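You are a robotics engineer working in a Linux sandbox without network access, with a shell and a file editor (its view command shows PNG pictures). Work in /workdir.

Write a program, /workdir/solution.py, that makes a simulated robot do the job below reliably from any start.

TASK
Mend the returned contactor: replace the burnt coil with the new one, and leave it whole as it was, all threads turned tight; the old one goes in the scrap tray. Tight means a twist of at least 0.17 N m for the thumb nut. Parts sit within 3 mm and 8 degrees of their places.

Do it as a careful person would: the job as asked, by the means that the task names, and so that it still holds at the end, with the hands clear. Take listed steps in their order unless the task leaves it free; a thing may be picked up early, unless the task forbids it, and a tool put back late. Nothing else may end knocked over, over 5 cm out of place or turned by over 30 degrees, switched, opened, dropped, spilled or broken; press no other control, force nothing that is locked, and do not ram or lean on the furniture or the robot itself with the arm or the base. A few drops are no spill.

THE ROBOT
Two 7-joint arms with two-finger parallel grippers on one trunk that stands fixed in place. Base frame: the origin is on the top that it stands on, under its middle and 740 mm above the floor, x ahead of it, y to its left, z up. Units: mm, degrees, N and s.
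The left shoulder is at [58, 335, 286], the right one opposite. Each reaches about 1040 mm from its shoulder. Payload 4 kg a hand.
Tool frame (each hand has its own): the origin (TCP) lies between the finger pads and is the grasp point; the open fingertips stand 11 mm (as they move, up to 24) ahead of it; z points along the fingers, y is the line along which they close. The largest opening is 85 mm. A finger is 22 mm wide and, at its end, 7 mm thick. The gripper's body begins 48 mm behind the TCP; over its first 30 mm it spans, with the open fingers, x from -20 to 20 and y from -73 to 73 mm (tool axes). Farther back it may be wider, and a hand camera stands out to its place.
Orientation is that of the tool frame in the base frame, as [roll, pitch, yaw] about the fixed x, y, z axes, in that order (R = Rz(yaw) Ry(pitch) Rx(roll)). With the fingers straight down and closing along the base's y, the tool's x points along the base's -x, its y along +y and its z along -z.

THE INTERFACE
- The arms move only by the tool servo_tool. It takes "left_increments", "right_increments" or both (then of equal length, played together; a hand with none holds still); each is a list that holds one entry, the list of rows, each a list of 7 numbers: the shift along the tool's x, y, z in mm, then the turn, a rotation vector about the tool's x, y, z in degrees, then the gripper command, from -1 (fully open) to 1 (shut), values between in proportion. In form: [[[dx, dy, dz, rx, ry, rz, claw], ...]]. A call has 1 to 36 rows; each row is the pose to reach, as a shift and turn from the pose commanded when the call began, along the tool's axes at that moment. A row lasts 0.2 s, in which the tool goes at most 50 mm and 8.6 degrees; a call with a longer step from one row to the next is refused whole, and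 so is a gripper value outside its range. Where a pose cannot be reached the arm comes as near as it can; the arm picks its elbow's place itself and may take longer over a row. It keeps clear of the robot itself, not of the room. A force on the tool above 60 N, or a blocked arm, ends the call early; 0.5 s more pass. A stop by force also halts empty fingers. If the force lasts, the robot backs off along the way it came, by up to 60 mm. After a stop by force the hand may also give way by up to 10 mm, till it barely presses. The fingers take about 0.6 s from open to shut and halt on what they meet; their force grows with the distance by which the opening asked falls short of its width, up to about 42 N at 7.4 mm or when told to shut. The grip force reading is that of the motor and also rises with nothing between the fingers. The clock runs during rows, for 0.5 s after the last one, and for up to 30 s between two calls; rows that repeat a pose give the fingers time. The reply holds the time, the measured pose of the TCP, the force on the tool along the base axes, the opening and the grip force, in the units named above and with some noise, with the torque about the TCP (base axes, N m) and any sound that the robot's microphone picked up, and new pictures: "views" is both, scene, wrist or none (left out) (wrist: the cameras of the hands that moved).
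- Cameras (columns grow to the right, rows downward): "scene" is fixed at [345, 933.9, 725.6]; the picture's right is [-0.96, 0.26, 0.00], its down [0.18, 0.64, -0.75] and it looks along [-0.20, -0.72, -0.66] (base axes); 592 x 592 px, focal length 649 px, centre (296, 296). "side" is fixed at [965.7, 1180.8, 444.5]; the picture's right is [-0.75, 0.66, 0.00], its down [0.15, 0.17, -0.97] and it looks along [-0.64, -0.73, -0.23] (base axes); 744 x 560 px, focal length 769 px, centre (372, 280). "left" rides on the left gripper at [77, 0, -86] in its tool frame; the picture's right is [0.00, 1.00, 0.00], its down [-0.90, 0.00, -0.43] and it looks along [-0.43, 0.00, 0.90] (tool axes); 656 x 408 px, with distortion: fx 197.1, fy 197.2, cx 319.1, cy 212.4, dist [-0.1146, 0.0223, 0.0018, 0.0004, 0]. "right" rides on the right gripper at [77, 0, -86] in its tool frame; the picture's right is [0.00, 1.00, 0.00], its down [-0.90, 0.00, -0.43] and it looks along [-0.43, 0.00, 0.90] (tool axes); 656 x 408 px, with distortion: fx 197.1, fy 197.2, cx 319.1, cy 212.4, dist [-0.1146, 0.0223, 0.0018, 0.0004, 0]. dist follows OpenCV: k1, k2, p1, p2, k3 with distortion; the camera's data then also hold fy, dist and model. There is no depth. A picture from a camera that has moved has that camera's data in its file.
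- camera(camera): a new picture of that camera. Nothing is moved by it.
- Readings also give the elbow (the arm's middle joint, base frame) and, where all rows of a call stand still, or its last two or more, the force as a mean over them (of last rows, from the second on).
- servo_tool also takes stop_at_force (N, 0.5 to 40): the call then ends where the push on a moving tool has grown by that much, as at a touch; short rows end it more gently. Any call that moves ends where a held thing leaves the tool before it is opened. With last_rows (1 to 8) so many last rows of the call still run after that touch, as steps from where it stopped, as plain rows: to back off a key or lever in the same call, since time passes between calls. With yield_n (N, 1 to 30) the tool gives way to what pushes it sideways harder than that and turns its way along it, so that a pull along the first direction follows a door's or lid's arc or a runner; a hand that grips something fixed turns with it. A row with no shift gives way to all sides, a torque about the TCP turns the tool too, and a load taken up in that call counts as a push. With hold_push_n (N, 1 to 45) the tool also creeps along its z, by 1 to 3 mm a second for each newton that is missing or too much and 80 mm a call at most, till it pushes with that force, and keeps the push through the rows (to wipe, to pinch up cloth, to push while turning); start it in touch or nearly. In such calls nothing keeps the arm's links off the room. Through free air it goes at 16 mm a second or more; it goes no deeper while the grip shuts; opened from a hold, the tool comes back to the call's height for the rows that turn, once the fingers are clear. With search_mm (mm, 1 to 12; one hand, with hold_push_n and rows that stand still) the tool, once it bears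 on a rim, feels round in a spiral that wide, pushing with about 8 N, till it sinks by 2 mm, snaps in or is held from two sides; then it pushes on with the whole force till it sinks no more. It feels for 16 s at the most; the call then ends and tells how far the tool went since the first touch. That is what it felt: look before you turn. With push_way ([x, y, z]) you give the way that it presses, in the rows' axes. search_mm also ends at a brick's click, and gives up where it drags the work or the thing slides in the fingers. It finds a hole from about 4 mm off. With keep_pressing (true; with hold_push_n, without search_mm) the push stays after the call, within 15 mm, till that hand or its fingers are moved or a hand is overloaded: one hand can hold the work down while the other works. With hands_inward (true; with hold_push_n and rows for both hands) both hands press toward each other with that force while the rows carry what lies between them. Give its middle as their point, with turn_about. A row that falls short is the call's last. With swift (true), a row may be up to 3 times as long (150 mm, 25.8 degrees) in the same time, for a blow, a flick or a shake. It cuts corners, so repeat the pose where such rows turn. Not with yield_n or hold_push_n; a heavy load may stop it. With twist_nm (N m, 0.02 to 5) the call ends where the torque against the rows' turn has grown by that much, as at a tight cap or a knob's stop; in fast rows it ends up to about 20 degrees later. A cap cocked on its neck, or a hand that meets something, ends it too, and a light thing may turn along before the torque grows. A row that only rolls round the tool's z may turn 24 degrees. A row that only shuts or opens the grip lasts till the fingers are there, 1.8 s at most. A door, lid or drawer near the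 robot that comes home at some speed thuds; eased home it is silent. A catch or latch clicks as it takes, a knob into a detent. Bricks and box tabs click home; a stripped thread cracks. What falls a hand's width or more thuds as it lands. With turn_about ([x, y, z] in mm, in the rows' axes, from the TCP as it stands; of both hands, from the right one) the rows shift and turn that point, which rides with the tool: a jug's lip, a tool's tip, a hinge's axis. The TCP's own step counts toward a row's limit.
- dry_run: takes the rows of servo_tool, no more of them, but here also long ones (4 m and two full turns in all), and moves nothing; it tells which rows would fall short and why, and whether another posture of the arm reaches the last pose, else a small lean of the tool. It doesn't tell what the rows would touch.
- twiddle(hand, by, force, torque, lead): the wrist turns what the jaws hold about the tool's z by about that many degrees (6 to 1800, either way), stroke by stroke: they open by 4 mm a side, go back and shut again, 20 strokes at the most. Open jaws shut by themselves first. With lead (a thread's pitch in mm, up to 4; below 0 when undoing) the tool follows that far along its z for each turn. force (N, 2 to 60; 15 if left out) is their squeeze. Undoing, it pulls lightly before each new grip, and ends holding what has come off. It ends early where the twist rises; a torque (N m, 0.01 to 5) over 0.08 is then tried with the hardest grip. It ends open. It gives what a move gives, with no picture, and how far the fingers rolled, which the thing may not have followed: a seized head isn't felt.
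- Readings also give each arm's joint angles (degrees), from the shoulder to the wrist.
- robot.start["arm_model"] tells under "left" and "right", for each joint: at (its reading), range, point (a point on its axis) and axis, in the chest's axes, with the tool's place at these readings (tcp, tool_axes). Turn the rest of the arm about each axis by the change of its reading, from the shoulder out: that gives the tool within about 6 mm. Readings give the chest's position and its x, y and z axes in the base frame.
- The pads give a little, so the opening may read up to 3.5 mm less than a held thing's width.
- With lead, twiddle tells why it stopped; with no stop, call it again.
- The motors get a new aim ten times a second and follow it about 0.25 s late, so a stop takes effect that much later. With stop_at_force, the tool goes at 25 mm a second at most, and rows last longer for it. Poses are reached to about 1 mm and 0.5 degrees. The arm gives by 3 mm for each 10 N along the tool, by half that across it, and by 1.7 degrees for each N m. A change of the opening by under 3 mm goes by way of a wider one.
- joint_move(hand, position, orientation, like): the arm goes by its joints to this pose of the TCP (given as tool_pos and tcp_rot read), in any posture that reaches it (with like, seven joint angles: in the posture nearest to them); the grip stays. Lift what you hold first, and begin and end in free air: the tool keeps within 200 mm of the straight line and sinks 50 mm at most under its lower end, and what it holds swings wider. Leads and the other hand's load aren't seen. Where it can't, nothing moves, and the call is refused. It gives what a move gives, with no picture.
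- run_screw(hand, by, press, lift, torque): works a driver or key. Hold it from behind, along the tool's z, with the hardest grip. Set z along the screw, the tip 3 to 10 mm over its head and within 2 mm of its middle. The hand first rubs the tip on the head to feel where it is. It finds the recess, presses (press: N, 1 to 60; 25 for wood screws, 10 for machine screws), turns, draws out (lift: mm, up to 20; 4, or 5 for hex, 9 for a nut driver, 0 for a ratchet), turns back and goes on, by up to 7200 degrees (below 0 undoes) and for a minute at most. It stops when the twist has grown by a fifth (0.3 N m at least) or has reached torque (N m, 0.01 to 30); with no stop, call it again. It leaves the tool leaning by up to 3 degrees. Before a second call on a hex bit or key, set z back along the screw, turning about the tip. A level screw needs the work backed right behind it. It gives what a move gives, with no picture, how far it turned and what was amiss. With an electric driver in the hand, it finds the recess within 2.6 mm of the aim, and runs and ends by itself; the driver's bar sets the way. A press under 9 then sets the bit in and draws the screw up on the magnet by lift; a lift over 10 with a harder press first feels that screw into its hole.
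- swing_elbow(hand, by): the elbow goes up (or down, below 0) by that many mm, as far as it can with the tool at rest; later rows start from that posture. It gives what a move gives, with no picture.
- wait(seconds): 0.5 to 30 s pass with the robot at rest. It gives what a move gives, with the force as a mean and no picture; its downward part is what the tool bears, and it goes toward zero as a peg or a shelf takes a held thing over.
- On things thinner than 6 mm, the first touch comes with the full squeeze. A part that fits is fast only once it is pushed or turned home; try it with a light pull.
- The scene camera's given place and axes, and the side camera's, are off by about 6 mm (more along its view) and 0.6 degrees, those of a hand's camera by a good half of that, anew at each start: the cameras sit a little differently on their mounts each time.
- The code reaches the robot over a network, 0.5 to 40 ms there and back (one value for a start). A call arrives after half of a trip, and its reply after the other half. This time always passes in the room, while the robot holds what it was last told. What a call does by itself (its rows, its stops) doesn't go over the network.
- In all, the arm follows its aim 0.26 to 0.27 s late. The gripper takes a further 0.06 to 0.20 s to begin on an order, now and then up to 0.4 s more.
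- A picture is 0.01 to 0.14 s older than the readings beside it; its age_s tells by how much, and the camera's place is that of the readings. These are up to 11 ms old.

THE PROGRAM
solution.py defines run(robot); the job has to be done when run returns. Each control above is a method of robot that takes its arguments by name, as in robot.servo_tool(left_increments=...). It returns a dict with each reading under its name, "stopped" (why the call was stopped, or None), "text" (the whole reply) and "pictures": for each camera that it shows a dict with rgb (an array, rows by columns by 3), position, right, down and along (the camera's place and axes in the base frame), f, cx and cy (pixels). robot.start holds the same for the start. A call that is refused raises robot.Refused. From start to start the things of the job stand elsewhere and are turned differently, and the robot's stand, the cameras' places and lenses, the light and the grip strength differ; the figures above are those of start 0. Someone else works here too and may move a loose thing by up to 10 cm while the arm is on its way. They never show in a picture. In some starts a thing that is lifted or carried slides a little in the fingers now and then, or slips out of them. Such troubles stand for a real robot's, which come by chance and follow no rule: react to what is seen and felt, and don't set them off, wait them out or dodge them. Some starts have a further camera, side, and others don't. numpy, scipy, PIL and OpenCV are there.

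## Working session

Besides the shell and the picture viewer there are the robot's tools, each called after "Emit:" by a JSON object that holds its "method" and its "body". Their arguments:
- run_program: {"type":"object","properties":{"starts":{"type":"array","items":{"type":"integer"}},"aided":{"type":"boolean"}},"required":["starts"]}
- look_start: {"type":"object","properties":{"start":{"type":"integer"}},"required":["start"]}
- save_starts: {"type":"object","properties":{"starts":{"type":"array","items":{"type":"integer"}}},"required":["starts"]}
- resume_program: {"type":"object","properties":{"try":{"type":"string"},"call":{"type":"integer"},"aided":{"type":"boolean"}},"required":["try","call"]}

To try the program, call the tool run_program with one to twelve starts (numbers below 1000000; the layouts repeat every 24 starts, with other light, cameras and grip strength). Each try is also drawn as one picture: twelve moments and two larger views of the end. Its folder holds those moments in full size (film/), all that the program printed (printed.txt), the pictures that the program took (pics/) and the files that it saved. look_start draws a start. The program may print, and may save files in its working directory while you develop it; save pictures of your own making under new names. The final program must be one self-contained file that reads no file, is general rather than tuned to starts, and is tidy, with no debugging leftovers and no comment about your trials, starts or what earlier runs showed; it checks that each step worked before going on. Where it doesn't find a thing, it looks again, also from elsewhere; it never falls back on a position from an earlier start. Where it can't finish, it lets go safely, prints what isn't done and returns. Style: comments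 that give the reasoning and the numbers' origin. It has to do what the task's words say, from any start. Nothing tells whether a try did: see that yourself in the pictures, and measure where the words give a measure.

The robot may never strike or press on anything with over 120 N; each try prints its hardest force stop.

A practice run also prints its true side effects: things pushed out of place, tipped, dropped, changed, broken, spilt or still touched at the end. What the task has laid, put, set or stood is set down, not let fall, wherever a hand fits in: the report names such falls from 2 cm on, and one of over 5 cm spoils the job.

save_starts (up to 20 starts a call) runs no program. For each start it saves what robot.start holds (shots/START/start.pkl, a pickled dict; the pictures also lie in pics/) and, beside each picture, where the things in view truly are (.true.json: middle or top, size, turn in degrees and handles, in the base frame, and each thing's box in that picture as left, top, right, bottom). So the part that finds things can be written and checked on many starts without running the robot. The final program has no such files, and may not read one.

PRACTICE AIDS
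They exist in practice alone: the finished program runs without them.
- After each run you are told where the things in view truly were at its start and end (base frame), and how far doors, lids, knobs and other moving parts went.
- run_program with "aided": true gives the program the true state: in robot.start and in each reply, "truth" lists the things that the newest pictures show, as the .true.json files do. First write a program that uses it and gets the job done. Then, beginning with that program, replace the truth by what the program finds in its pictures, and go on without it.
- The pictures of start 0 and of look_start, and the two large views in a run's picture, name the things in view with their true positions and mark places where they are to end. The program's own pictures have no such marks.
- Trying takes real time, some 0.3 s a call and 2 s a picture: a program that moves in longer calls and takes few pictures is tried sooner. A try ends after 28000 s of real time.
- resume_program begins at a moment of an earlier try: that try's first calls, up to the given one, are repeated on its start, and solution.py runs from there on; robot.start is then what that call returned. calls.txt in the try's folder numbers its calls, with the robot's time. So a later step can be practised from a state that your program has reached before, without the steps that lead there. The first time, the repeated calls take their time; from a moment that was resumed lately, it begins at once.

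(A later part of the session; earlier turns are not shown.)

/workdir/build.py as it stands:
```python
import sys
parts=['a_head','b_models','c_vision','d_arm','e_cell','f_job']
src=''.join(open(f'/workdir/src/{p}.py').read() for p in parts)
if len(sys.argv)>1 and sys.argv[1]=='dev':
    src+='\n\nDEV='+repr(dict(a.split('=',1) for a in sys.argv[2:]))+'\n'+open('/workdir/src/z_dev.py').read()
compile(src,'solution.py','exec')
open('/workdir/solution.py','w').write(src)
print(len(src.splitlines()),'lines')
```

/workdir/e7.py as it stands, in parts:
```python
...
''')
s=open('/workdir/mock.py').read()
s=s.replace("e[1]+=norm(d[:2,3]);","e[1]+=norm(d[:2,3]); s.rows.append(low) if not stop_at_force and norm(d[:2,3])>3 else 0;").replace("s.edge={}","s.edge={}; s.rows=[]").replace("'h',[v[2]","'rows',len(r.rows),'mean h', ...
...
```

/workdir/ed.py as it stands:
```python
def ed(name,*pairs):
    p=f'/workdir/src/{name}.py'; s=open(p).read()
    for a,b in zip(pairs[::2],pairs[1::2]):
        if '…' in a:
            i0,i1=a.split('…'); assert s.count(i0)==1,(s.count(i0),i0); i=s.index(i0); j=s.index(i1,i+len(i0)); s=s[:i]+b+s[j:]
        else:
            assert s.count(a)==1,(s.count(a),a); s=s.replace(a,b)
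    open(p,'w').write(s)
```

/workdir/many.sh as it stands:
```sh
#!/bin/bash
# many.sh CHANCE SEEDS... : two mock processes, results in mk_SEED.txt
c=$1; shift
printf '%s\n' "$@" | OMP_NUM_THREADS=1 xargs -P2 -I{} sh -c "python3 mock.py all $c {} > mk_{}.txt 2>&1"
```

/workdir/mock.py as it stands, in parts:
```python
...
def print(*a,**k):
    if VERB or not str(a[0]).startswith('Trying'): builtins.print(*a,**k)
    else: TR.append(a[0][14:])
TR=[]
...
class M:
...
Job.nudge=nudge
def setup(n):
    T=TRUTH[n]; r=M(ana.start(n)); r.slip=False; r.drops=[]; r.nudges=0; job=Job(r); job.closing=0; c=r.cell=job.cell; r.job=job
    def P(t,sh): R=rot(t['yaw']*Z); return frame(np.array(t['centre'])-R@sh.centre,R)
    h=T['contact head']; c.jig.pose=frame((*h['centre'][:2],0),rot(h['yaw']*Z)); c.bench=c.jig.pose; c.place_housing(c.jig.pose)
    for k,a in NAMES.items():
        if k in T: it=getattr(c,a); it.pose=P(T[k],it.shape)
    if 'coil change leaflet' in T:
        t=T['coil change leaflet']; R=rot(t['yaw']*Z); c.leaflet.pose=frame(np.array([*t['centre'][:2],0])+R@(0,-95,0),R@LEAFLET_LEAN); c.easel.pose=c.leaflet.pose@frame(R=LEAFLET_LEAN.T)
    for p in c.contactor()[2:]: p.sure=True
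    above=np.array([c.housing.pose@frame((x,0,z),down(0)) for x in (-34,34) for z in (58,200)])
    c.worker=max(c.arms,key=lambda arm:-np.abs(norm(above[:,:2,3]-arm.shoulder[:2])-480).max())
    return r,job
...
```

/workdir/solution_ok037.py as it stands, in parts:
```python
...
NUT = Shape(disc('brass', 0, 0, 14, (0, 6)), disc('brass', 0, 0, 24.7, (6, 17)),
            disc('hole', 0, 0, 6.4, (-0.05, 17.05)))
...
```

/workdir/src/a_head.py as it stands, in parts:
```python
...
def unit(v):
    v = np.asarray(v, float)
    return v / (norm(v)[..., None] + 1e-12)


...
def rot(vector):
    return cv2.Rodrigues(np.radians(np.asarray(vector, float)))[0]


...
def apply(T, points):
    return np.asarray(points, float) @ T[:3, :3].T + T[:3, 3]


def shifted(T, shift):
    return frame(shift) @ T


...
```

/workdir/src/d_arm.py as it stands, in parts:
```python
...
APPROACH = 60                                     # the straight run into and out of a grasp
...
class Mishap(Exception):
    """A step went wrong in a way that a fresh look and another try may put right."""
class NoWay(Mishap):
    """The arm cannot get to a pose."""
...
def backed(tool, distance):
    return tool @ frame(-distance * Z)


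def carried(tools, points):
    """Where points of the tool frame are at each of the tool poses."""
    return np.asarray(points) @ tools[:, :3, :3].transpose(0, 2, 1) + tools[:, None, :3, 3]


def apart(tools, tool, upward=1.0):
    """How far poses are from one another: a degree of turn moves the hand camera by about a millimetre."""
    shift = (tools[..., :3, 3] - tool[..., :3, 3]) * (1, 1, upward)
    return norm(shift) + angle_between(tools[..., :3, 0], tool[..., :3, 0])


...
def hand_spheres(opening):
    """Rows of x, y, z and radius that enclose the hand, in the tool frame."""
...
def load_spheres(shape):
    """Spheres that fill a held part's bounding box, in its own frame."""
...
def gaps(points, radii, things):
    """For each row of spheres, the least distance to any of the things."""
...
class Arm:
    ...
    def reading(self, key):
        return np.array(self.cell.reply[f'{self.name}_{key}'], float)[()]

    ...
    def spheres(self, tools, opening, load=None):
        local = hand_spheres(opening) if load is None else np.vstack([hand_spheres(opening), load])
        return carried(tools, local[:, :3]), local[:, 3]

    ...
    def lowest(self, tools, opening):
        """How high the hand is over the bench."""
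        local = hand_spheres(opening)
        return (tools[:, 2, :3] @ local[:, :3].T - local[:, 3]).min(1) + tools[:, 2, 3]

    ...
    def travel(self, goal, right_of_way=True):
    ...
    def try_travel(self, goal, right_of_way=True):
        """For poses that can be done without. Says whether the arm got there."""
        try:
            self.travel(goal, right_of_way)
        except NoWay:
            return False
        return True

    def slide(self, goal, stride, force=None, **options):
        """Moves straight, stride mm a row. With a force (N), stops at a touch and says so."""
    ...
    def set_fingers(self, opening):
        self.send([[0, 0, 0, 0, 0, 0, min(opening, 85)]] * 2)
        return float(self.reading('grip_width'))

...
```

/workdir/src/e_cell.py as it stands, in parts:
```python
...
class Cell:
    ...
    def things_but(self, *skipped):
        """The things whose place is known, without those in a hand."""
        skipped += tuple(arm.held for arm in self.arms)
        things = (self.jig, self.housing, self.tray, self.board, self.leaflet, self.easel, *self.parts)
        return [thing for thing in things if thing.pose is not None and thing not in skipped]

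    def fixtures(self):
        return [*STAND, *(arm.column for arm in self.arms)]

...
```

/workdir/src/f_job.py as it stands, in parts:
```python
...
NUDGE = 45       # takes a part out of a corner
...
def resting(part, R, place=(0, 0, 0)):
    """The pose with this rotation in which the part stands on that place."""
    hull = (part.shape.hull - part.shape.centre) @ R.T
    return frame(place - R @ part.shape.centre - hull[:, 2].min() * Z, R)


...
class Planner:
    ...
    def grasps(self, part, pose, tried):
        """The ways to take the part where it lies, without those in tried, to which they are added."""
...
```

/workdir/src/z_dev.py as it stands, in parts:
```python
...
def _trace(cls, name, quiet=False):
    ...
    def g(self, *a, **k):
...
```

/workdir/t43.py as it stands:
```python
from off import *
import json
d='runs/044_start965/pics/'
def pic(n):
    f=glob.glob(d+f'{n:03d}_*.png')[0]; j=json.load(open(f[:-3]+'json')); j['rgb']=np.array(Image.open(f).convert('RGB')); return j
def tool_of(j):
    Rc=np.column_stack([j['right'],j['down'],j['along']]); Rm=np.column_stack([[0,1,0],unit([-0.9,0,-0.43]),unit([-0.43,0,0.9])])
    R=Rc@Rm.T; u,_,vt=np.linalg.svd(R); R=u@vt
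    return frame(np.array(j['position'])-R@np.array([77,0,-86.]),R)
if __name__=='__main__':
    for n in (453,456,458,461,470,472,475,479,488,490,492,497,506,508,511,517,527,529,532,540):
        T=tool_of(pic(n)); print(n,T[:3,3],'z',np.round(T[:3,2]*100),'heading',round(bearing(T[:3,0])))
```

```bash
cd /workdir && cat gmap.py | head -50; nproc
```

```text
"""python3 gmap.py LAYOUT PARTINDEX [full]: where a dropped part can be taken (digit = attitudes that fail)"""
from mock import *
n=int(sys.argv[1]); r,job=setup(n); c=job.cell; P=job.planner; part=c.parts[int(sys.argv[2])]; full=len(sys.argv)>3
part.fitted=None
if part is c.armature or 'coil' in part.name:
    for p in c.parts[:3]: p.fitted=None; p.pose=None
print(part.name,[np.round(R[2],1).tolist() for R in part.attitudes])
L=load_spheres(part.shape); random.seed(1); bad=np.zeros(len(part.attitudes)); tot=0
for y in range(200,-161,-30):
    row=''
    for x in range(-240,241,20):
        place=apply(c.jig.pose,(x,y,0))*(1,1,0); f=0; ok=True
        for k,R in enumerate(part.attitudes):
            for h in (0,10):
                part.pose=Planner.resting(part,rot(random.uniform(0,360)*Z)@R,place+h*Z)
                if gaps(apply(part.pose,L[:,:3])[None],L[:,3],c.things_but(part)+c.fixtures())[0]>-.5 and (h==0 or (abs(x)<75 and abs(y)<50)): break
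            else: ok=False; break
            if full:
                try: P.plan(part,'seat')
                except Mishap: f+=1; bad[k]+=1
            elif not P.grasps(part,part.pose,False,c.arms): f+=1; bad[k]+=1
        row+=' #' if not ok else ' .' if not f else f'{f:2d}'; tot+=ok
    print(f'{y:4d}',row,flush=True)
print(bad/tot*100)
2
```

```bash
cd /workdir && cat > gmap2.py <<'E'
"""python3 gmap2.py LAYOUT PARTINDEX: where a dropped part can be taken (digit = attitudes that fail, of 5 samples), then nudges needed"""
from mock import *
n=int(sys.argv[1]); r,job=setup(n); c=job.cell; P=job.planner; part=c.parts[int(sys.argv[2])]
part.fitted=None
if part is c.armature or 'coil' in part.name:
    for p in c.parts[:3]: p.fitted=None; p.pose=None
A=list(part.attitudes); 
if part.shape is NUT: A=A+[A[-1]]*2 if abs(A[-1][2,2])<.9 else A+[[R for R in A if abs(R[2,2])<.9][0]]*2
print(part.name,[np.round(R[2],1).tolist() for R in A])
L=load_spheres(part.shape); random.seed(1); bad=[]; tot=0
for y in range(170,-161,-30):
    row=''
    for x in range(-240,241,20):
        place=apply(c.jig.pose,(x,y,0))*(1,1,0); f=0; ok=True
        for k,R in enumerate(A):
            R=rot(random.uniform(0,360)*Z)@R
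            for h in (0,10):
                part.pose=resting(part,R,place+h*Z)
                if gaps(apply(part.pose,L[:,:3])[None],L[:,3],c.things_but(part)+c.fixtures())[0]>-.5 and (h==0 or (abs(x)<75 and abs(y)<50)): break
            else: ok=False; continue
            tot+=1
            if not P.grasps(part,part.pose,set()): f+=1; bad.append(part.pose)
        row+=' #' if not ok else ' .' if not f else f'{f:2d}'
    print(f'{y:4d}',row,flush=True)
print(len(bad),'of',tot); pickle.dump(bad,open(f'bad_{n}_{sys.argv[2]}.pkl','wb'))
E
(time OMP_NUM_THREADS=1 python3 gmap2.py 5 0) > m1.txt 2>&1 & (time OMP_NUM_THREADS=1 python3 gmap2.py 0 0) > m2.txt 2>&1; wait; cat m1.txt m2.txt
```

```text
thumb nut [[0.0, 0.0, 1.0], [-0.1, 1.0, 0.0], [-0.1, 0.7, 0.7], [-0.0, 0.0, -1.0], [-0.1, 1.0, 0.0], [-0.1, 1.0, 0.0]]
 170  6 6 6 # # # # # # # # # 4 1 . . . 1 . 2 . . . . 1
 140  # # # # # 6 3 1 1 2 1 . . . . . . 2 2 2 2 . . 1 .
 110  2 2 3 3 2 1 1 1 . . . . . . . . 1 2 4 # # # # 2 .
  80  1 3 . 3 1 2 2 2 1 1 1 1 . 1 . . 2 3 # # # # # # 4
  50  . 2 5 # # # # 3 # # # # # # # # # 6 # # # # # # 6
  20  1 1 # # # # # # # # # # # # # # # 6 6 # # # # # 1
 -10  . 1 # # # # # # # # # # # # # # # 5 . 1 6 5 # # #
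 -40  . . # # # # # 6 # # # # # # # # # 2 . . 3 # # # #
 -70  . . . . . . . . 1 1 . . . . . 1 . . . . 1 # # # #
-100  1 . . . . . . 1 . . . . . . . . . . . . 1 # # # #
-130  # . . . . . . . . . . . . . . . . . . . . # # # #
-160  # . . . . . . . . . . . . . . . . . . . . . 1 1 .
191 of 1142

real	0m53.207s
user	0m52.294s
sys	0m0.400s
thumb nut [[0.0, 0.0, 1.0], [-0.1, 1.0, 0.0], [-0.1, 0.7, 0.7], [-0.0, 0.0, -1.0], [-0.1, 1.0, 0.0], [-0.1, 1.0, 0.0]]
 170  1 2 3 # # 6 6 6 6 6 6 6 6 6 6 6 6 6 6 6 6 6 6 6 6
 140  2 # # # # # # # # # # # # # # # # # # # # # # # #
 110  4 # # # # # # . . . 1 . . . . 2 1 4 6 # # 6 5 3 1
  80  4 # # # # # # 2 2 . 2 2 . 1 2 4 6 6 # # # # # 1 .
  50  # 2 3 # # 4 2 5 # # # # # # # # # # # # # # # 4 1
  20  # 1 . . . . 2 3 # # # # # # # # # # # # # # # 1 .
 -10  # . . . . . 1 . # # # # # # # # # 2 . # # 2 1 . .
 -40  # . . . . . . . # # # # # # # # # 1 . . . 1 . . .
 -70  # . . . . . . . . 1 . . . . . 1 . . 1 . . . . 1 #
-100  # . . . . . . . . . . . . . . . . . . . . . . 1 #
-130  . . . . . . . . . . . . . . . . . . . . . . . . .
-160  . . . . . . . . . . . . . . . . . . . . . . . . .
257 of 1203

real	1m3.433s
user	1m2.168s
sys	0m0.742s
```

```bash
cd /workdir && python3 - <<'E'
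from ed import ed
ed('d_arm', """    def look(self):
""", """    def preshape(self, opening):
        \"\"\"Sets the empty fingers for the next task, where they cannot close on something or knock it.\"\"\"
        now = float(self.reading('grip_width'))
        if abs(now - opening) < 2:
            return
        things = self.cell.things_but() + self.cell.fixtures()
        tools = np.array([way for d in range(0, 100, 15) for way in (shifted(self.aim, d * Z), backed(self.aim, d))])
        widths = np.linspace(now, opening, 6).round()
        gap = np.min([gaps(*self.spheres(tools, width), things) for width in widths], axis=0)
        if not any(self.try_travel(tool) for tool in tools[gap > 6][:4]):
            raise NoWay(f'the {self.name} fingers have no room to move')
        if self.set_fingers(opening) > opening + 4:
            self.set_fingers(now)
            self.slide(backed(self.aim, 30), 10)
            raise Mishap(f'the {self.name} fingers met something')

    def look(self):
""")
ed('e_cell', """        if not arm.held and arm.opening < 85:
            arm.set_fingers(85)
""", """        if not arm.held:
            arm.preshape(85)
""")
ed('f_job', """        if abs(arm.opening - grasp.opening) > 1:
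            arm.set_fingers(grasp.opening)
        above =""", """        arm.preshape(grasp.opening)
        above =""")
ed('f_job', """        arm.set_fingers(0)
        arm.travel(backed(tool, APPROACH))
""", """        arm.preshape(0)
        arm.travel(backed(tool, APPROACH))
""")
ed('f_job', """    if shape is NUT:    # any diameter will do that is level
        axes = [unit(np.cross(up, Z))] if abs(up[2]) < 0.97 else [rot(turn * Z) @ X for turn in range(0, 180, 30)]
""", """    if shape is NUT:    # any diameter will do that is about level
        level, turns = (unit(np.cross(up, Z)), (0, -22, 22)) if abs(up[2]) < 0.97 else (X, range(0, 180, 30))
        axes = [rot(turn * Z) @ level for turn in turns]
""")
ed('f_job', """30 + 0.3 * abs(lean)
""", """30 + 0.3 * abs(lean) + 50 * abs(up @ axis)
""")
ed('f_job', """                    free = (gap.min(0) > 1.5) & (gap[-1] > 6)
""", """                    free = (gap.min(0) > 1.5) & (gap[-1] > 6) & (arm.lowest(tools[some], opening) > 0.8)
""")
ed('f_job', """        costs += 8 * np.maximum(0, np.minimum(swept[0], 0) - swept[1:]).sum(0)
""", """        costs += 8 * np.maximum(0, np.minimum(swept[0], 0) - swept[1:]).sum(0)
        # The hand will need room above it.
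        costs += 1.5 * np.maximum(0, 110 - gaps((part.centre * (1, 1, 0) + 100 * Z + NUDGE * ways)[:, None], 0, things))
""")
E
grep -n "set_fingers" src/*.py | grep -v "^src/[xz]_"
OMP_NUM_THREADS=1 python3 t44.py
(time OMP_NUM_THREADS=1 python3 gmap2.py 5 0) > m1.txt 2>&1 & (time OMP_NUM_THREADS=1 python3 gmap2.py 0 0) > m2.txt 2>&1; wait; cat m1.txt m2.txt
```

```text
src/d_arm.py:480:    def set_fingers(self, opening):
src/d_arm.py:495:        if self.set_fingers(opening) > opening + 4:
src/d_arm.py:496:            self.set_fingers(now)
src/f_job.py:323:                    arm.set_fingers(arm.reading('grip_width') + 12)
src/f_job.py:368:        if not -6 < arm.set_fingers(grasp.width - SQUEEZE) - grasp.width < 2.5:
src/f_job.py:369:            arm.set_fingers(grasp.opening)
src/f_job.py:421:        arm.set_fingers(self.grasp.opening)
src/f_job.py:691:            arm.set_fingers(grasp.opening)
src/f_job.py:695:        arm.set_fingers(grasp.opening)
src/f_job.py:710:        arm.set_fingers(0)
nut [129.4 -29.1  10.8] axis [0.09, 0.74, 0.66] 0.880976995623465
tray [133.7  86.9  15. ] jig [  60.3 -174.3    8.5]
grasps [('left', 65), ('left', 73), ('left', 107), ('left', 77), ('left', 79), ('left', 90), ('left', 130), ('left', 65), ('left', 107), ('left', 73), ('left', 90), ('left', 98), ('left', 104), ('left', 130), ('right', 105), ('right', 122), ('right', 127), ('right', 144), ('right', 105), ('right', 127), ('right', 122), ('right', 144)]
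ways [(107, -45), (109, -30), (114, -60), (119, -15), (132, -75), (140, 0), (156, -90), (160, 15), (176, 30), (182, -105), (188, -120), (195, -135)]
('left', array([103. , -21.8,  32.1]), array([-28. ,  48.4, -82.9]), -30, False)
nut [ 95.7 -44.8  17.7] axis [0.05, 0.78, 0.62] 0.8770842623433384
tray [133.7  86.9  15. ] jig [  60.3 -174.3    8.5]
grasps [('left', 58), ('left', 72), ('left', 95), ('left', 66), ('left', 96), ('left', 125), ('left', 145), ('left', 136), ('right', 115), ('right', 115), ('right', 213), ('right', 205)]
ways [(154, -30), (156, -15), (160, -45), (164, 0), (177, 15), (180, -60), (187, -120), (191, -135), (195, -105), (195, 30), (197, -75), (200, -90)]
('left', array([ 71. , -43.1,  39.3]), array([-48.4,  28. , -82.9]), -15, False)
nut [ 76.7 -71.8   9.1] axis [0.02, 0.96, 0.27] 0.7617813231079216
tray [133.7  86.9  15. ] jig [  60.3 -174.3    8.5]
grasps [('left', 136), ('left', 138)]
ways [(174, -15), (174, 0), (190, 15), (199, 30), (207, -165), (209, 45), (217, 180), (220, 60), (231, 165), (235, 75), (252, 150), (253, 90)]
('left', array([ 84. , -70.8,  46.2]), array([-48.4,  28. , -82.9]), -15, True)
thumb nut [[0.0, 0.0, 1.0], [-0.1, 1.0, 0.0], [-0.1, 0.7, 0.7], [-0.0, 0.0, -1.0], [-0.1, 1.0, 0.0], [-0.1, 1.0, 0.0]]
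 170  6 6 6 # # # # # # # # # 1 . . . . . . . . . . . .
 140  # # # # # 4 1 . . . . . . . . . . . 1 1 1 . . . .
 110  . . 3 1 1 . . . . . . . . . . . . . 3 # # # # 2 .
  80  . . . 2 1 2 2 1 . . . . . . . . 1 3 # # # # # # 4
  50  . 1 5 # # # # 3 # # # # # # # # # 5 # # # # # # 6
  20  . 1 # # # # # # # # # # # # # # # 6 6 # # # # # 1
 -10  . . # # # # # # # # # # # # # # # 3 . 1 6 5 # # #
 -40  . . # # # # # 6 # # # # # # # # # 1 . . 1 # # # #
 -70  . . . . . . . . . . . . . . . . . . . . . # # # #
-100  . . . . . . . . . . . . . . . . . . . . . # # # #
-130  # . . . . . . . . . . . . . . . . . . . . # # # #
-160  # . . . . . . . . . . . . . . . . . . . . . 1 1 .
125 of 1142

real	1m21.328s
user	1m20.087s
sys	0m0.396s
thumb nut [[0.0, 0.0, 1.0], [-0.1, 1.0, 0.0], [-0.1, 0.7, 0.7], [-0.0, 0.0, -1.0], [-0.1, 1.0, 0.0], [-0.1, 1.0, 0.0]]
 170  . 1 3 # # 6 6 6 6 6 6 6 6 6 6 6 6 6 6 6 6 6 6 6 6
 140  2 # # # # # # # # # # # # # # # # # # # # # # # #
 110  4 # # # # # # . . . 1 . . . . 2 1 4 6 # # 6 4 2 .
  80  3 # # # # # # 1 2 . 2 2 . 1 2 3 6 6 # # # # # 1 .
  50  # 1 3 # # 3 2 5 # # # # # # # # # # # # # # # 3 .
  20  # . . . . . . 1 # # # # # # # # # # # # # # # 1 .
 -10  # . . . . . . . # # # # # # # # # 1 . # # 2 . . .
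 -40  # . . . . . . . # # # # # # # # # 1 . . . . . . .
 -70  # . . . . . . . . . . . . . . . . . . . . . . 1 #
-100  # . . . . . . . . . . . . . . . . . . . . . . . #
-130  . . . . . . . . . . . . . . . . . . . . . . . . .
-160  . . . . . . . . . . . . . . . . . . . . . . . . .
232 of 1203

real	1m37.522s
user	1m36.376s
sys	0m0.694s
```

```bash
cd /workdir && python3 - <<'E'
from ed import ed
ed('d_arm', """        now = float(self.reading('grip_width'))
        if abs(now - opening) < 2:…        if not any(self.try_travel(tool)""", """        if abs(self.opening - opening) < 1:
            return
        cell, now = self.cell, float(self.reading('grip_width'))
        things = cell.things_but(*(part for part in cell.parts if not part.sure)) + cell.fixtures()
        swept = np.vstack([hand_spheres(width) for width in np.linspace(now, opening, 6).round()])
        swept = swept[swept[:, 2] > -60]    # the rest of the hand does not move
        tools = np.array([way for d in range(0, 100, 15) for way in (shifted(self.aim, d * Z), backed(self.aim, d))])
        gap = gaps(carried(tools, swept[:, :3]), swept[:, 3], things)
""")
E
sed -n '/def preshape/,/def look/p' src/d_arm.py; grep -h "set_fingers" runs/043_start84*/log.txt | head -8; sed -n 1,120p src/z_dev.py
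```

```text
    def preshape(self, opening):
        """Sets the empty fingers for the next task, where they cannot close on something or knock it."""
        if abs(self.opening - opening) < 1:
            return
        cell, now = self.cell, float(self.reading('grip_width'))
        things = cell.things_but(*(part for part in cell.parts if not part.sure)) + cell.fixtures()
        swept = np.vstack([hand_spheres(width) for width in np.linspace(now, opening, 6).round()])
        swept = swept[swept[:, 2] > -60]    # the rest of the hand does not move
        tools = np.array([way for d in range(0, 100, 15) for way in (shifted(self.aim, d * Z), backed(self.aim, d))])
        gap = gaps(carried(tools, swept[:, :3]), swept[:, 3], things)
        if not any(self.try_travel(tool) for tool in tools[gap > 6][:4]):
            raise NoWay(f'the {self.name} fingers have no room to move')
        if self.set_fingers(opening) > opening + 4:
            self.set_fingers(now)
            self.slide(backed(self.aim, 30), 10)
            raise Mishap(f'the {self.name} fingers met something')

    def look(self):
import os, time, pickle, traceback, functools
np.set_printoptions(precision=1, suppress=True, linewidth=200)
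_LOG = open('log.txt', 'w', buffering=1)
os.makedirs('keep', exist_ok=True)
_S = dict(depth=0, n=0, pic=0, t=0.0, truth={}, cell=None, stack=[])
_NAMES = {'new coil': 'new coil', 'burnt coil': 'burnt coil', 'armature': 'sprung armature', 'head': 'contact head',
          'thumb nut': 'thumb nut', 'housing': 'magnet housing', 'jig': 'repair jig', 'board': 'spare coil kit board',
          'scrap tray': 'scrap tray', 'leaflet': 'coil change leaflet'}


def _log(*a):
    print(f"{_S['t']:6.1f} {time.process_time():5.0f}c " + '  ' * _S['depth'] + ' '.join(str(x) for x in a), file=_LOG)


def _p(T):
    if T is None:
        return 'None'
    return f'{T[:3, 3]} yaw {bearing(T[:3, 0]):.1f} tilt {tilt_of(T):.1f}'


def _err(th):
    if th.pose is None:
        return f'{th.name}: unknown'
    ts = _S['truth'].get(_NAMES.get(th.name), [])
    o = f'{th.name}: c={th.centre} yaw {bearing(th.pose[:3, 0]):.1f} tilt {tilt_of(th.pose):.1f}'
    if ts:
        c = th.centre.copy()
        if 'coil' in th.name:
            c = apply(th.pose, th.shape.centre * (1, 1, 0) + 16.5 * Z)
        t = min(ts, key=lambda t: norm(c - t['centre']))
        o += f" | err {c - t['centre']} dyaw {wrap(bearing(th.pose[:3, 0]) - t['yaw']):.1f} true tilt {t['tilt']}"
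    return o


def _short(a):
    if isinstance(a, Thing):
        return a.name
    if isinstance(a, Arm):
        return a.name
    if isinstance(a, Step):
        return f'Step({_short(a.grasp)} -> {_p(a.goal)} last={a.last})'
    if isinstance(a, Nudge):
        return f'Nudge({a.arm.name} at {a.tool[:3, 3]} z={a.tool[:3, 2]} x={a.tool[:3, 0]} by {a.shift} top={a.on_top})'
    if isinstance(a, Grasp):
        return f'Grasp({a.arm.name} at {a.pose[:3, 3]} y={a.pose[:3, 1]} z={a.pose[:3, 2]} w={a.width:.1f} o={a.opening:.0f})'
    if isinstance(a, np.ndarray):
        return _p(a) if a.shape == (4, 4) else str(a) if a.size < 7 else f'arr{a.shape}'
    if isinstance(a, (list, tuple)):
        if a and isinstance(a[0], View):
            return 'views' + str([getattr(v, 'idx', '-') for v in a])
        return '[' + ', '.join(_short(x) for x in a) + ']' if len(a) < 4 else f'list{len(a)}'
    if isinstance(a, View):
        return f"view{getattr(a, 'idx', '-')}"
    if isinstance(a, (float, np.floating)):
        return f'{a:.2f}'
    return str(a)[:60]


def _trace(cls, name, quiet=False):
    f = getattr(cls, name)

    @functools.wraps(f)
    def g(self, *a, **k):
        head = f"{name}({', '.join(_short(x) for x in a)})"
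        if not quiet:
            _log('>', head)
            _S['depth'] += 1
        _S['stack'].append(name + ':' + (a[0].name if a and isinstance(a[0], Thing) else ''))
        c0 = time.process_time()
        try:
            r = f(self, *a, **k)
        except Exception as e:
            _S['depth'] -= not quiet
            _S['stack'].pop()
            _log('!', name, type(e).__name__, e)
            raise
        _S['depth'] -= not quiet
        _S['stack'].pop()
        th = [x for x in a if isinstance(x, Thing)]
        cell = _S['cell']
        extra = ''
        if name in ('track_contactor', 'survey'):
            extra = _err(cell.housing)
        elif name == 'check_hold':
            extra = _err(a[0].held) + f' hold {a[0].hold[:3, 3]} {rotvec(_S["job"].grasp.pose[:3, :3] @ a[0].hold[:3, :3])}'
        elif name == 'find_surroundings':
            for t in (cell.leaflet, cell.tray, cell.board, cell.new_coil):
                _log('   ', _err(t))
        elif th and name not in ('quality', 'candidates', 'recognise'):
            extra = _err(th[0])
        if name == 'candidates':
            r_ = ' '.join(f'{s:.2f}@{p[:2, 3]}/{bearing(p[:3, 0]):.0f}' for s, p in r)
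        elif name == 'route':
            r_ = None if r is None else f'{len(r)} legs'
        else:
            r_ = _short(r)
        if name == 'route' and r is not None and time.process_time() - c0 < 1:
            return r
        _log('<' if not quiet else '=', head if quiet else name, '->', r_, extra, f'[{time.process_time() - c0:.1f}c]')
        return r
    setattr(cls, name, g)


for _n in ('survey', 'find_surroundings', 'look_at', 'recognise', 'examine', 'search', 'locate', 'confirm', 'track_contactor'):
    _trace(Cell, _n)
_trace(Cell, 'candidates', True)
_trace(Arm, 'route', True)
_trace(Planner, 'plan', True)
_trace(Planner, 'nudge', True)
for _n in ('withdraw', 'close_in', 'take', 'lift', 'check_hold', 'set_down', 'insert', 'check_seat', 'move', 'find', 'unscrew',
           'tighten', 'draw_up', 'let_go', 'nudge'):
    _trace(Job, _n)
_agreement = agreement


def agreement(thing, views, others):
    r = _agreement(thing, views, others)
    _log(f'. agree {thing.name} e={r[0]:.2f} c={r[1]:.2f} q={r[0] + r[1] / 2:.2f} at {_p(thing.pose)}')
    return r
```

```bash
cd /workdir && sed -n 120,220p src/z_dev.py; cat src/x_drop.py; sed -n 200,215p runs/043_start845/log.txt | cut -c1-260
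```

```text
_view_init = View.__init__


def _vi(self, picture, *a, **k):
    _view_init(self, picture, *a, **k)
    self.idx = picture.get('idx', '-')


View.__init__ = _vi


def _keep(reply, state):
    if 'truth' in reply:
        seen = {}
        for t in reply['truth']:
            if 'centre' in t:
                seen.setdefault(t['name'], []).append(t)
        _S['truth'].update(seen)
    for name, pic in (reply.get('pictures') or {}).items():
        pic['idx'] = _S['pic']
        cell = _S['cell']
        d = dict(tag='/'.join(_S['stack'][-2:]), cam=name, pic={**pic, 'rgb': cv2.imencode('.png', np.asarray(pic['rgb']))[1]},
                 truth=reply.get('truth'), reply={k: v for k, v in state.items() if k not in ('pictures', 'truth', 'text')})
        if cell:
            d['poses'] = [(t.name, t.pose) for t in (cell.jig, cell.housing, cell.tray, cell.board, cell.leaflet, *cell.parts)]
            d['fitted'] = [p.fitted for p in cell.parts]
            d['mounts'] = {a.name: (a.camera.mount, a.camera.stiffness) for a in cell.arms}
            d['held'] = {a.name: (cell.parts.index(a.held), a.hold) for a in cell.arms if a.held}
        pickle.dump(d, open(f"keep/{_S['pic']:03d}.pkl", 'wb'))
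        _S['pic'] += 1


class _Proxy:
    def __init__(self, robot):
        self._r, self.start, self.Refused = robot, robot.start, robot.Refused
        self._state = dict(robot.start)
        _keep(robot.start, self._state)

    def __getattr__(self, name):
        def call(**k):
            _S['n'] += 1
            if _S['t'] > float(DEV.get('limit', 1500)):
                raise SystemError('dev time limit')
            try:
                r = getattr(self._r, name)(**k)
            except Exception as e:
                _log('REFUSED', name, e, str(k)[:600])
                raise
            self._state.update(r)
            _S['t'] = r.get('t', _S['t'])
            if name == 'camera':
                _log(f"#{_S['n']} picture {_S['pic']} {k['camera']}")
            else:
                hand = k.get('hand') or (_S['cell'].worker.name if name == 'wait' and _S['cell'].worker else None) or ('left' if 'left_increments' in k else 'right')
                rows = k.get(hand + '_increments', [[]])[0]
                opt = {a: b for a, b in k.items() if 'increments' not in a and a != 'hand'}
                s = self._state
                _log(f"#{_S['n']} {name[:5]} {hand[0]} n={len(rows)} {np.array(rows[-1][:6]) if rows else ''} {opt or ''} ->",
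                     np.array(s[hand + '_tool_pos']), np.array(s[hand + '_tcp_rot']), 'F', np.array(s[hand + '_ft_force']),
                     'T', s[hand + '_ft_torque'][2], 'w', s[hand + '_grip_width'], s[hand + '_grip_force'],
                     'q', np.array(s[hand + '_joint angles']).round().astype(int)[[2, 3, 5, 6]], 'el%.0f' % _S['cell'].arms[hand == 'right'].posture(frame(s[hand + '_tool_pos'], Rotation.from_euler('xyz', s[hand + '_tcp_rot'], degrees=True).as_matrix())[None])[0][0].__sub__(s[hand + '_elbow']).__pow__(2).sum() ** .5,
                     ('STOP ' + r['stopped'][:50]) if r.get('stopped') else '', 'SHORT' if any('out of reach' in a for a in r) else '',
                     ('HEARD ' + str(r['heard'])) if r.get('heard') else '')
            _keep(r, self._state)
            return r
        return call


_job_init, _tasks, _run = Job.__init__, Job.tasks, run


def _ji(self, robot):
    _job_init(self, robot)
    _S['cell'], _S['job'] = self.cell, self


Job.__init__ = _ji
Job.tasks = lambda self: _tasks(self)[:int(DEV.get('tasks', 99))]
if 'extra' in DEV:
    exec(open('/workdir/src/' + DEV['extra']).read())


def print(*a, file=None, _print=print):
    _print(*a, file=file)
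    if file is None:
        _log('PRINT', *a)


def run(robot):
    try:
        _run(_Proxy(robot))
    except Exception:
        _log(traceback.format_exc())
        print(traceback.format_exc()[-400:])
    import resource
    _log('END', resource.getrusage(resource.RUSAGE_SELF).ru_maxrss // 1000, 'MB')
_send = Arm.send
_D = dict(left=int(DEV.get('drops', 3)), rng=None)
def _dsend(self, rows, **options):
    if _D['rng'] is None:
        _D['rng'] = np.random.default_rng(int(abs(np.asarray(self.cell.robot.start['pictures']['scene']['rgb'], float).sum())) + int(DEV.get('seed', 0)))
    rng = _D['rng']
    only = DEV.get('only')
    if (self.held and not options and _D['left'] and norm(np.array(rows[-1][:3], float)) > 15 and (not only or self.held.name.split()[-1] in only.split(','))
            and rng.random() < float(DEV.get('p', 0.08))):
        _D['left'] -= 1
        k = int(rng.integers(1, min(len(rows), 28) + 1))
        rows = [list(r) for r in rows[:k + 1]]
        shut = rows[-1][6]
        rows[-1][6] = min(85, shut + SQUEEZE + 12)
        rows += [rows[-1]] * 3 + [rows[-1][:6] + [shut]] * 3
        _log('PRINT FORCED DROP', self.held.name, 'from', (self.aim @ frame(rows[-1][:3]))[:3, 3])
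    return _send(self, rows, **options)
Arm.send = _dsend
 230.2    25c       . agree contactor e=0.66 c=0.38 q=0.85 at [  59.3 -174.5   -0. ] yaw 90.2 tilt 0.0
 230.2    25c     < track_contactor -> None housing: c=[  59.2 -174.4   62. ] yaw 90.2 tilt 0.0 | err [-0.8 -0.4 -0. ] dyaw 0.2 true tilt 0 [0.2c]
 230.2    25c     > confirm(thumb nut, views[26])
 230.2    25c       . agree thumb nut e=0.68 c=0.95 q=1.16 at [  59.4 -208.3  102. ] yaw 90.2 tilt 0.0
 230.2    25c     < confirm -> 0.16 thumb nut: c=[  59.4 -208.3  110.5] yaw 90.2 tilt 0.0 | err [-0.6 -0.3  0.5] dyaw 0.2 true tilt 0 [0.0c]
 231.4    25c     #82 servo l n=1 [ 0.5  0.1  0.4 -0.  -0.1  0. ] {'stop_at_force': 5} -> [  60.1 -208.4  130. ] [-180.     0.2  138.1] F [-0.6  0.7 -0.4] T 0.01 w 38.4 0.1 q [-23  81  59 118] el70   
 231.4    25c   < close_in -> None thumb nut: c=[  59.4 -208.3  110.5] yaw 90.2 tilt 0.0 | err [-0.6 -0.3  0.5] dyaw 0.2 true tilt 0 [0.8c]
 231.4    25c   #83 dry_r l n=36 [ 0.  0.  0.  0.  0. 44.]  -> [  60.1 -208.4  130. ] [-180.     0.2  138.1] F [-0.6  0.7 -0.4] T 0.01 w 38.4 0.1 q [-23  81  59 118] el70   
 231.4    25c   #84 dry_r l n=36 [  0.   0.   0.   0.   0. -44.]  -> [  60.1 -208.4  130. ] [-180.     0.2  138.1] F [-0.6  0.7 -0.4] T 0.01 w 38.4 0.1 q [-23  81  59 118] el70   
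 232.4    25c   #85 servo l n=2 [ 0.  0.  0.  0.  0. 36.]  -> [  60.3 -208.   129.9] [-180.     0.2  101.7] F [ 0.2  1.1 -0.4] T 0.01 w 38.9 0.2 q [-50  81  67 139] el154   
 236.0    25c   #86 servo l n=9 [ 0.   0.  -0.2  0.   0.   0. ]  -> [  60.5 -208.1  130.1] [-180.     0.3  102.1] F [-0.1 -0.3 -0.8] T 0.03 w 34.2 0.1 q [-49  81  67 139] el154   
 239.6    25c   #87 servo l n=9 [ 0.   0.  -0.2  0.   0.   0. ]  -> [  60.4 -208.5  129.7] [-179.9    0.2  101.9] F [0.  0.7 1. ] T 0.04 w 34.8 0.0 q [-49  81  67 139] el151   
 243.2    25c   #88 servo l n=9 [ 0.   0.  -0.2  0.   0.   0. ]  -> [  61.7 -208.2  130.5] [-179.9    0.2  102. ] F [-0.5 -0.2 -0.8] T -0.01 w 34.4 0.1 q [-49  81  67 139] el151   
 246.4    25c   #89 servo l n=9 [ 0.   0.  -0.2  0.   0.   0. ]  -> [  61.  -208.3  131. ] [-179.9    0.2  102.1] F [0.  0.2 0.3] T -0.01 w 35.0 0.1 q [-49  81  67 139] el154   
 249.8    25c   #90 servo l n=9 [ 0.   0.  -0.2  0.   0.   0. ]  -> [  60.2 -208.7  131.9] [-180.     0.3  102.1] F [ 0.2 -0.6 -0.6] T -0.06 w 34.5 0.0 q [-50  81  67 139] el153   
 253.1    25c   #91 servo l n=9 [ 0.   0.  -0.2  0.   0.   0. ]  -> [  60.6 -209.   131.7] [180.    0.2 102.3] F [-0.8  0.5  0.4] T 0.02 w 34.9 0.1 q [-49  81  67 139] el152   
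```

```bash
cd /workdir && grep -h "n=2 \[0. 0. 0. 0. 0. 0.\]" runs/04[0-3]*/log.txt | sed 's/.* w //' | awk '$2<3{print int($1+0.5)}' | sort -n | uniq -c | tr '\n' ';'; echo; grep -h "n=2 \[0. 0. 0. 0. 0. 0.\]" runs/0[34]*/log.txt | sed 's/.* w //' | awk '$1<8{print $1, $2}' | head -20 | tr '\n' ';'
python3 - <<'E'
s=open('/workdir/mock.py').read()
if 'preshape' not in s:
    s=s.replace("def setup(n):","""_pre=Arm.preshape
def preshape(s,o):
    a=s.aim; _pre(s,o)
    if apart(a,s.aim)>3: TR.append('rose')
Arm.preshape=preshape
def setup(n):""",1)
    open('/workdir/mock.py','w').write(s)
s=open('/workdir/src/z_dev.py').read()
if 'preshape' not in s:
    s=s.replace("_trace(Arm, 'route', True)","_trace(Arm, 'route', True)\n_trace(Arm, 'preshape')")
    open('/workdir/src/z_dev.py','w').write(s)
E
time ./many.sh 0.25 31 32; cut -c1-260 mk_31.txt mk_32.txt | sed 's/edge.*//'
```

```text
     71 38;    223 39;      5 40;     33 46;    138 47;      5 48;      5 53;      1 54;     19 58;      6 59;    184 67;    116 68;     11 69;      1 73;      1 74;     83 78;    103 79;     88 85;      1 86;
0.0 29.5;0.0 29.0;0.2 25.8;0.0 25.6;0.1 29.9;
Still running in the background as job /tmp/bash_jobs.1000/e6ddf3432fbc (pid 28545).
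```

```bash
cd /workdir && cut -c1-330 mk_31.txt mk_32.txt | sed 's/edge.*//; s/strokes \[[^]]*\]//'
```

```text
0 right ok lifts 15 drops 6 nudges 1 t 836 cpu 21 tight 3.4 other 43  {'there is no way to move the burnt coil.': 1} 
1 left ok lifts 18 drops 3 nudges 0 t 762 cpu 12 tight 13.3 other 3  {} 
2 left ok lifts 20 drops 3 nudges 0 t 1043 cpu 73 tight 4.4 other 89  {} 
3 left ok lifts 13 drops 2 nudges 0 t 630 cpu 10 tight 90.8 other 2  {} 
4 right ok lifts 18 drops 3 nudges 0 t 790 cpu 23 tight -3.0 other 29  {} 
5 left ok lifts 24 drops 7 nudges 0 t 1133 cpu 87 tight 4.8 other 99  {'the right arm has no free way.': 1} 
6 left ok lifts 10 drops 0 nudges 0 t 556 cpu 4 tight 40.8 other 3  {} 
7 left ok lifts 14 drops 2 nudges 0 t 669 cpu 13 tight 109.5 other 2  {} 
8 right ok lifts 20 drops 5 nudges 0 t 915 cpu 29 tight -2.9 other 44  {} 
9 left ok lifts 22 drops 5 nudges 0 t 924 cpu 34 tight 19.9 other 30  {} 
10 right ok lifts 14 drops 2 nudges 0 t 680 cpu 10 tight -3.0 other 13  {} 
11 left ok lifts 15 drops 2 nudges 0 t 659 cpu 7 tight 53.7 other 1  {} 
12 left ok lifts 15 drops 2 nudges 0 t 718 cpu 14 tight 33.8 other 17  {} 
13 right ok lifts 21 drops 7 nudges 0 t 904 cpu 32 tight -3.1 other 41  {} 
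14 right ok lifts 17 drops 3 nudges 0 t 808 cpu 32 tight 3.6 other 38  {} 
16 right ok lifts 20 drops 4 nudges 0 t 884 cpu 32 tight -2.9 other 27  {} 
17 left ok lifts 13 drops 2 nudges 0 t 651 cpu 9 tight 51.5 other 15  {} 
18 right ok lifts 14 drops 2 nudges 0 t 766 cpu 67 tight 7.0 other 56  {'rose': 1} 
19 left ok lifts 22 drops 7 nudges 0 t 954 cpu 28 tight 14.8 other 42  {} 
20 left ok lifts 12 drops 1 nudges 0 t 600 cpu 7 tight 61.8 other 1  {} 
21 right ok lifts 21 drops 6 nudges 0 t 885 cpu 16 tight -3.0 other 56  {} 
22 right ok lifts 17 drops 5 nudges 0 t 842 cpu 27 tight -3.1 other 44  {} 
23 left ok lifts 15 drops 2 nudges 0 t 685 cpu 14 tight 70.6 other 2  {} 
0 right STUCK put on and tighten a thumb nut: there is no way to move the thumb nut LAST ['thumb nut up[0. 0. 1.] at[-125.  164.]'] lifts 19 drops 7 nudges 0 t 1174 cpu 95 tight 3.4 other 189 strokes  {'there is no way to move the thumb nut.': 18} 
1 left ok lifts 22 drops 5 nudges 0 t 847 cpu 20 tight 13.3 other 3  {} 
2 left ok lifts 14 drops 1 nudges 0 t 784 cpu 43 tight 4.6 other 40  {} 
3 left ok lifts 16 drops 5 nudges 0 t 733 cpu 15 tight 22.6 other 17  {} 
4 right ok lifts 18 drops 8 nudges 1 t 864 cpu 16 tight -3.0 other 61  {'there is no way to move the burnt coil.': 1} 
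5 left ok lifts 16 drops 2 nudges 0 t 902 cpu 27 tight 4.8 other 65  {} 
6 left ok lifts 14 drops 3 nudges 0 t 658 cpu 8 tight 40.8 other 3  {} 
7 left ok lifts 13 drops 2 nudges 0 t 628 cpu 10 tight 109.5 other 2  {} 
8 right ok lifts 20 drops 7 nudges 2 t 1030 cpu 32 tight -2.9 other 98  {'there is no way to move the armature.': 1, 'there is no way to move the thumb nut.': 1} 
9 left ok lifts 13 drops 2 nudges 0 t 650 cpu 9 tight 43.0 other 2  {} 
10 right ok lifts 19 drops 6 nudges 0 t 861 cpu 17 tight -3.0 other 32  {} 
11 left ok lifts 13 drops 2 nudges 0 t 642 cpu 7 tight 39.3 other 16  {} 
12 left ok lifts 12 drops 2 nudges 0 t 628 cpu 5 tight 43.2 other 1  {} 
13 right ok lifts 11 drops 0 nudges 0 t 583 cpu 7 tight -3.1 other 11  {} 
14 right ok lifts 19 drops 10 nudges 4 t 1089 cpu 61 tight 3.6 other 83  {'the left arm has no free way.': 1, 'the right arm has no free way.': 3, 'there is no way to move the armature.': 4} 
16 right ok lifts 11 drops 0 nudges 0 t 596 cpu 8 tight -2.9 other 11  {} 
17 left ok lifts 13 drops 2 nudges 0 t 633 cpu 6 tight 45.2 other 2  {'rose': 1} 
   VIEWS 0 armature [  46.2 -461.2   24.1]
18 right STUCK fit the armature: no view LAST ['armature up[ 0.7  0.6 -0.4] at[-636.  -36.]'] lifts 12 drops 6 nudges 1 t 602 cpu 83 tight 8.5 other 22 strokes  {'rose': 1, 'there is no way to move the armature.': 1, 'the left arm has no free way.': 1} 
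19 left ok lifts 32 drops 14 nudges 0 t 1218 cpu 52 tight 16.3 other 68  {} 
20 left ok lifts 12 drops 1 nudges 0 t 609 cpu 5 tight 61.8 other 1  {} 
21 right ok lifts 17 drops 6 nudges 0 t 835 cpu 17 tight -3.0 other 75  {} 
22 right ok lifts 23 drops 9 nudges 0 t 1045 cpu 75 tight -3.1 other 136  {} 
23 left ok lifts 10 drops 1 nudges 0 t 566 cpu 5 tight 58.7 other 3  {} 
```

```bash
cd /workdir && (OMP_NUM_THREADS=1 python3 mock.py 18 0.25 32 > m1.txt 2>&1 & OMP_NUM_THREADS=1 python3 mock.py 0 0.25 32 > m2.txt 2>&1; wait); cut -c1-200 m1.txt | head -32; cut -c1-200 m2.txt | head -32 | tail -14
```

```text
   take thumb nut right [ 10.  209.  116.7] up [0. 0. 1.] lean 0.0
Trying again: the thumb nut slipped out of the fingers.
   take thumb nut right [ 10.  141.  116.7] up [0. 0. 1.] lean 0.0
   take head right [ 10.  175.   79.1] up [0. 0. 1.] lean 7.0
   take armature right [ 10.  175.   70.1] up [0. 0. 1.] lean 0.0
   take burnt coil right [ 11.5 175.   40.5] up [0. 0. 1.] lean 0.0
   take burnt coil left [-113.1  236.8   15.6] up [0. 0. 1.] lean 30.0
   take new coil right [ 87. -91.  25.] up [0. 0. 1.] lean 0.0
   take armature right [ -90.  -105.    21.1] up [0. 0. 1.] lean 0.0
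Trying again: the armature slipped out of the fingers.
Trying again: there is no way to move the armature.
   take armature right [-77.5 -99.9  22.5] up [ 0.7 -0.7  0. ] lean 0.0
Trying again: the armature slipped out of the fingers.
Trying again: the left arm has no free way.
   take armature right [-152.5 -146.3   24.1] up [ 0.7 -0.6 -0.4] lean 38.0
Trying again: the armature slipped out of the fingers.
   take armature right [ -68.9 -112.9   20. ] up [ 0.6  0.  -0.8] lean 0.0
   take armature right [  50.  -505.    25.7] up [ 1. -0. -0.] lean 51.0
Trying again: the armature slipped out of the fingers.
   VIEWS 0 armature [  46.2 -461.2   24.1]
18 right STUCK fit the armature: no view LAST ['armature up[ 0.7  0.6 -0.4] at[-636.  -36.]'] lifts 12 drops 6 nudges 1 t 602 cpu 92 tight 8.5 other 22 strokes  {'rose': 1} edge [115, 119, 78, 92, 159
(np.float64(8.5), [10.0, 209.0, 133.0], np.float64(126.0), [60.0, 380.0], None)
(np.float64(8.5), [10.0, 209.0, 133.0], np.float64(126.0), [60.0, 380.0], None)
(np.float64(8.5), [10.0, 209.0, 133.0], np.float64(126.0), [60.0, 380.0], None)
(np.float64(8.5), [10.0, 209.0, 134.0], np.float64(126.0), [60.0, 380.0], None)
(np.float64(8.5), [10.0, 209.0, 134.0], np.float64(126.0), [60.0, 380.0], None)
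(np.float64(8.5), [10.0, 209.0, 134.0], np.float64(126.0), [60.0, 380.0], None)
(np.float64(8.5), [10.0, 209.0, 134.0], np.float64(126.0), [60.0, 380.0], None)
(np.float64(8.5), [10.0, 209.0, 135.0], np.float64(126.0), [60.0, 380.0], None)
(np.float64(8.5), [10.0, 209.0, 135.0], np.float64(126.0), [60.0, 380.0], None)
(np.float64(8.5), [10.0, 209.0, 135.0], np.float64(126.0), [60.0, 380.0], None)
(np.float64(8.6), [10.0, 209.0, 130.0], np.float64(126.0), [60.0, 380.0], None)
   take armature left [ -30.  -165.    25.7] up [ 1. -0. -0.] lean 15.0
   take armature right [ -20.6 -130.4   21.1] up [-0. -0.  1.] lean 7.0
   take head right [150.   15.   23.1] up [ 0. -0.  1.] lean 0.0
   take thumb nut right [ 10.8 211.3  12.2] up [-0.1  1.   0. ] lean 0.0
Trying again: the thumb nut slipped out of the fingers.
   take thumb nut left [ 22.2 146.5  10.8] up [-0.1  0.7  0.7] lean 16.0
Trying again: the thumb nut slipped out of the fingers.
Trying again: there is no way to move the thumb nut.
Trying again: there is no way to move the thumb nut.
   take thumb nut right [67.3 49.  12.2] up [-0.1  1.   0. ] lean 38.0
Trying again: there is no way to move the thumb nut.
Trying again: there is no way to move the thumb nut.
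Trying again: there is no way to move the thumb nut.
Trying again: there is no way to move the thumb nut.
```

```bash
cd /workdir && cp src/x_drop.py src/x_tilt.py && cat >> src/x_tilt.py <<'E'
_holds = holds
@functools.lru_cache
def holds(part, up):
    groups = _holds(part, up)
    if part.shape is not NUT or abs(up[2]) > 0.9:
        return groups
    return [[(g, w, c - 45 * (abs(g[2, 1]) < 0.1 and abs(g[:3, 1] @ up) > 0.2)) for g, w, c in group] for group in groups]
E
python3 build.py dev limit=5000 extra=x_tilt.py drops=3 p=0.3 seed=11 only=nut; awk 'length>120' src/[a-f]_*.py
```

```text
2604 lines
```

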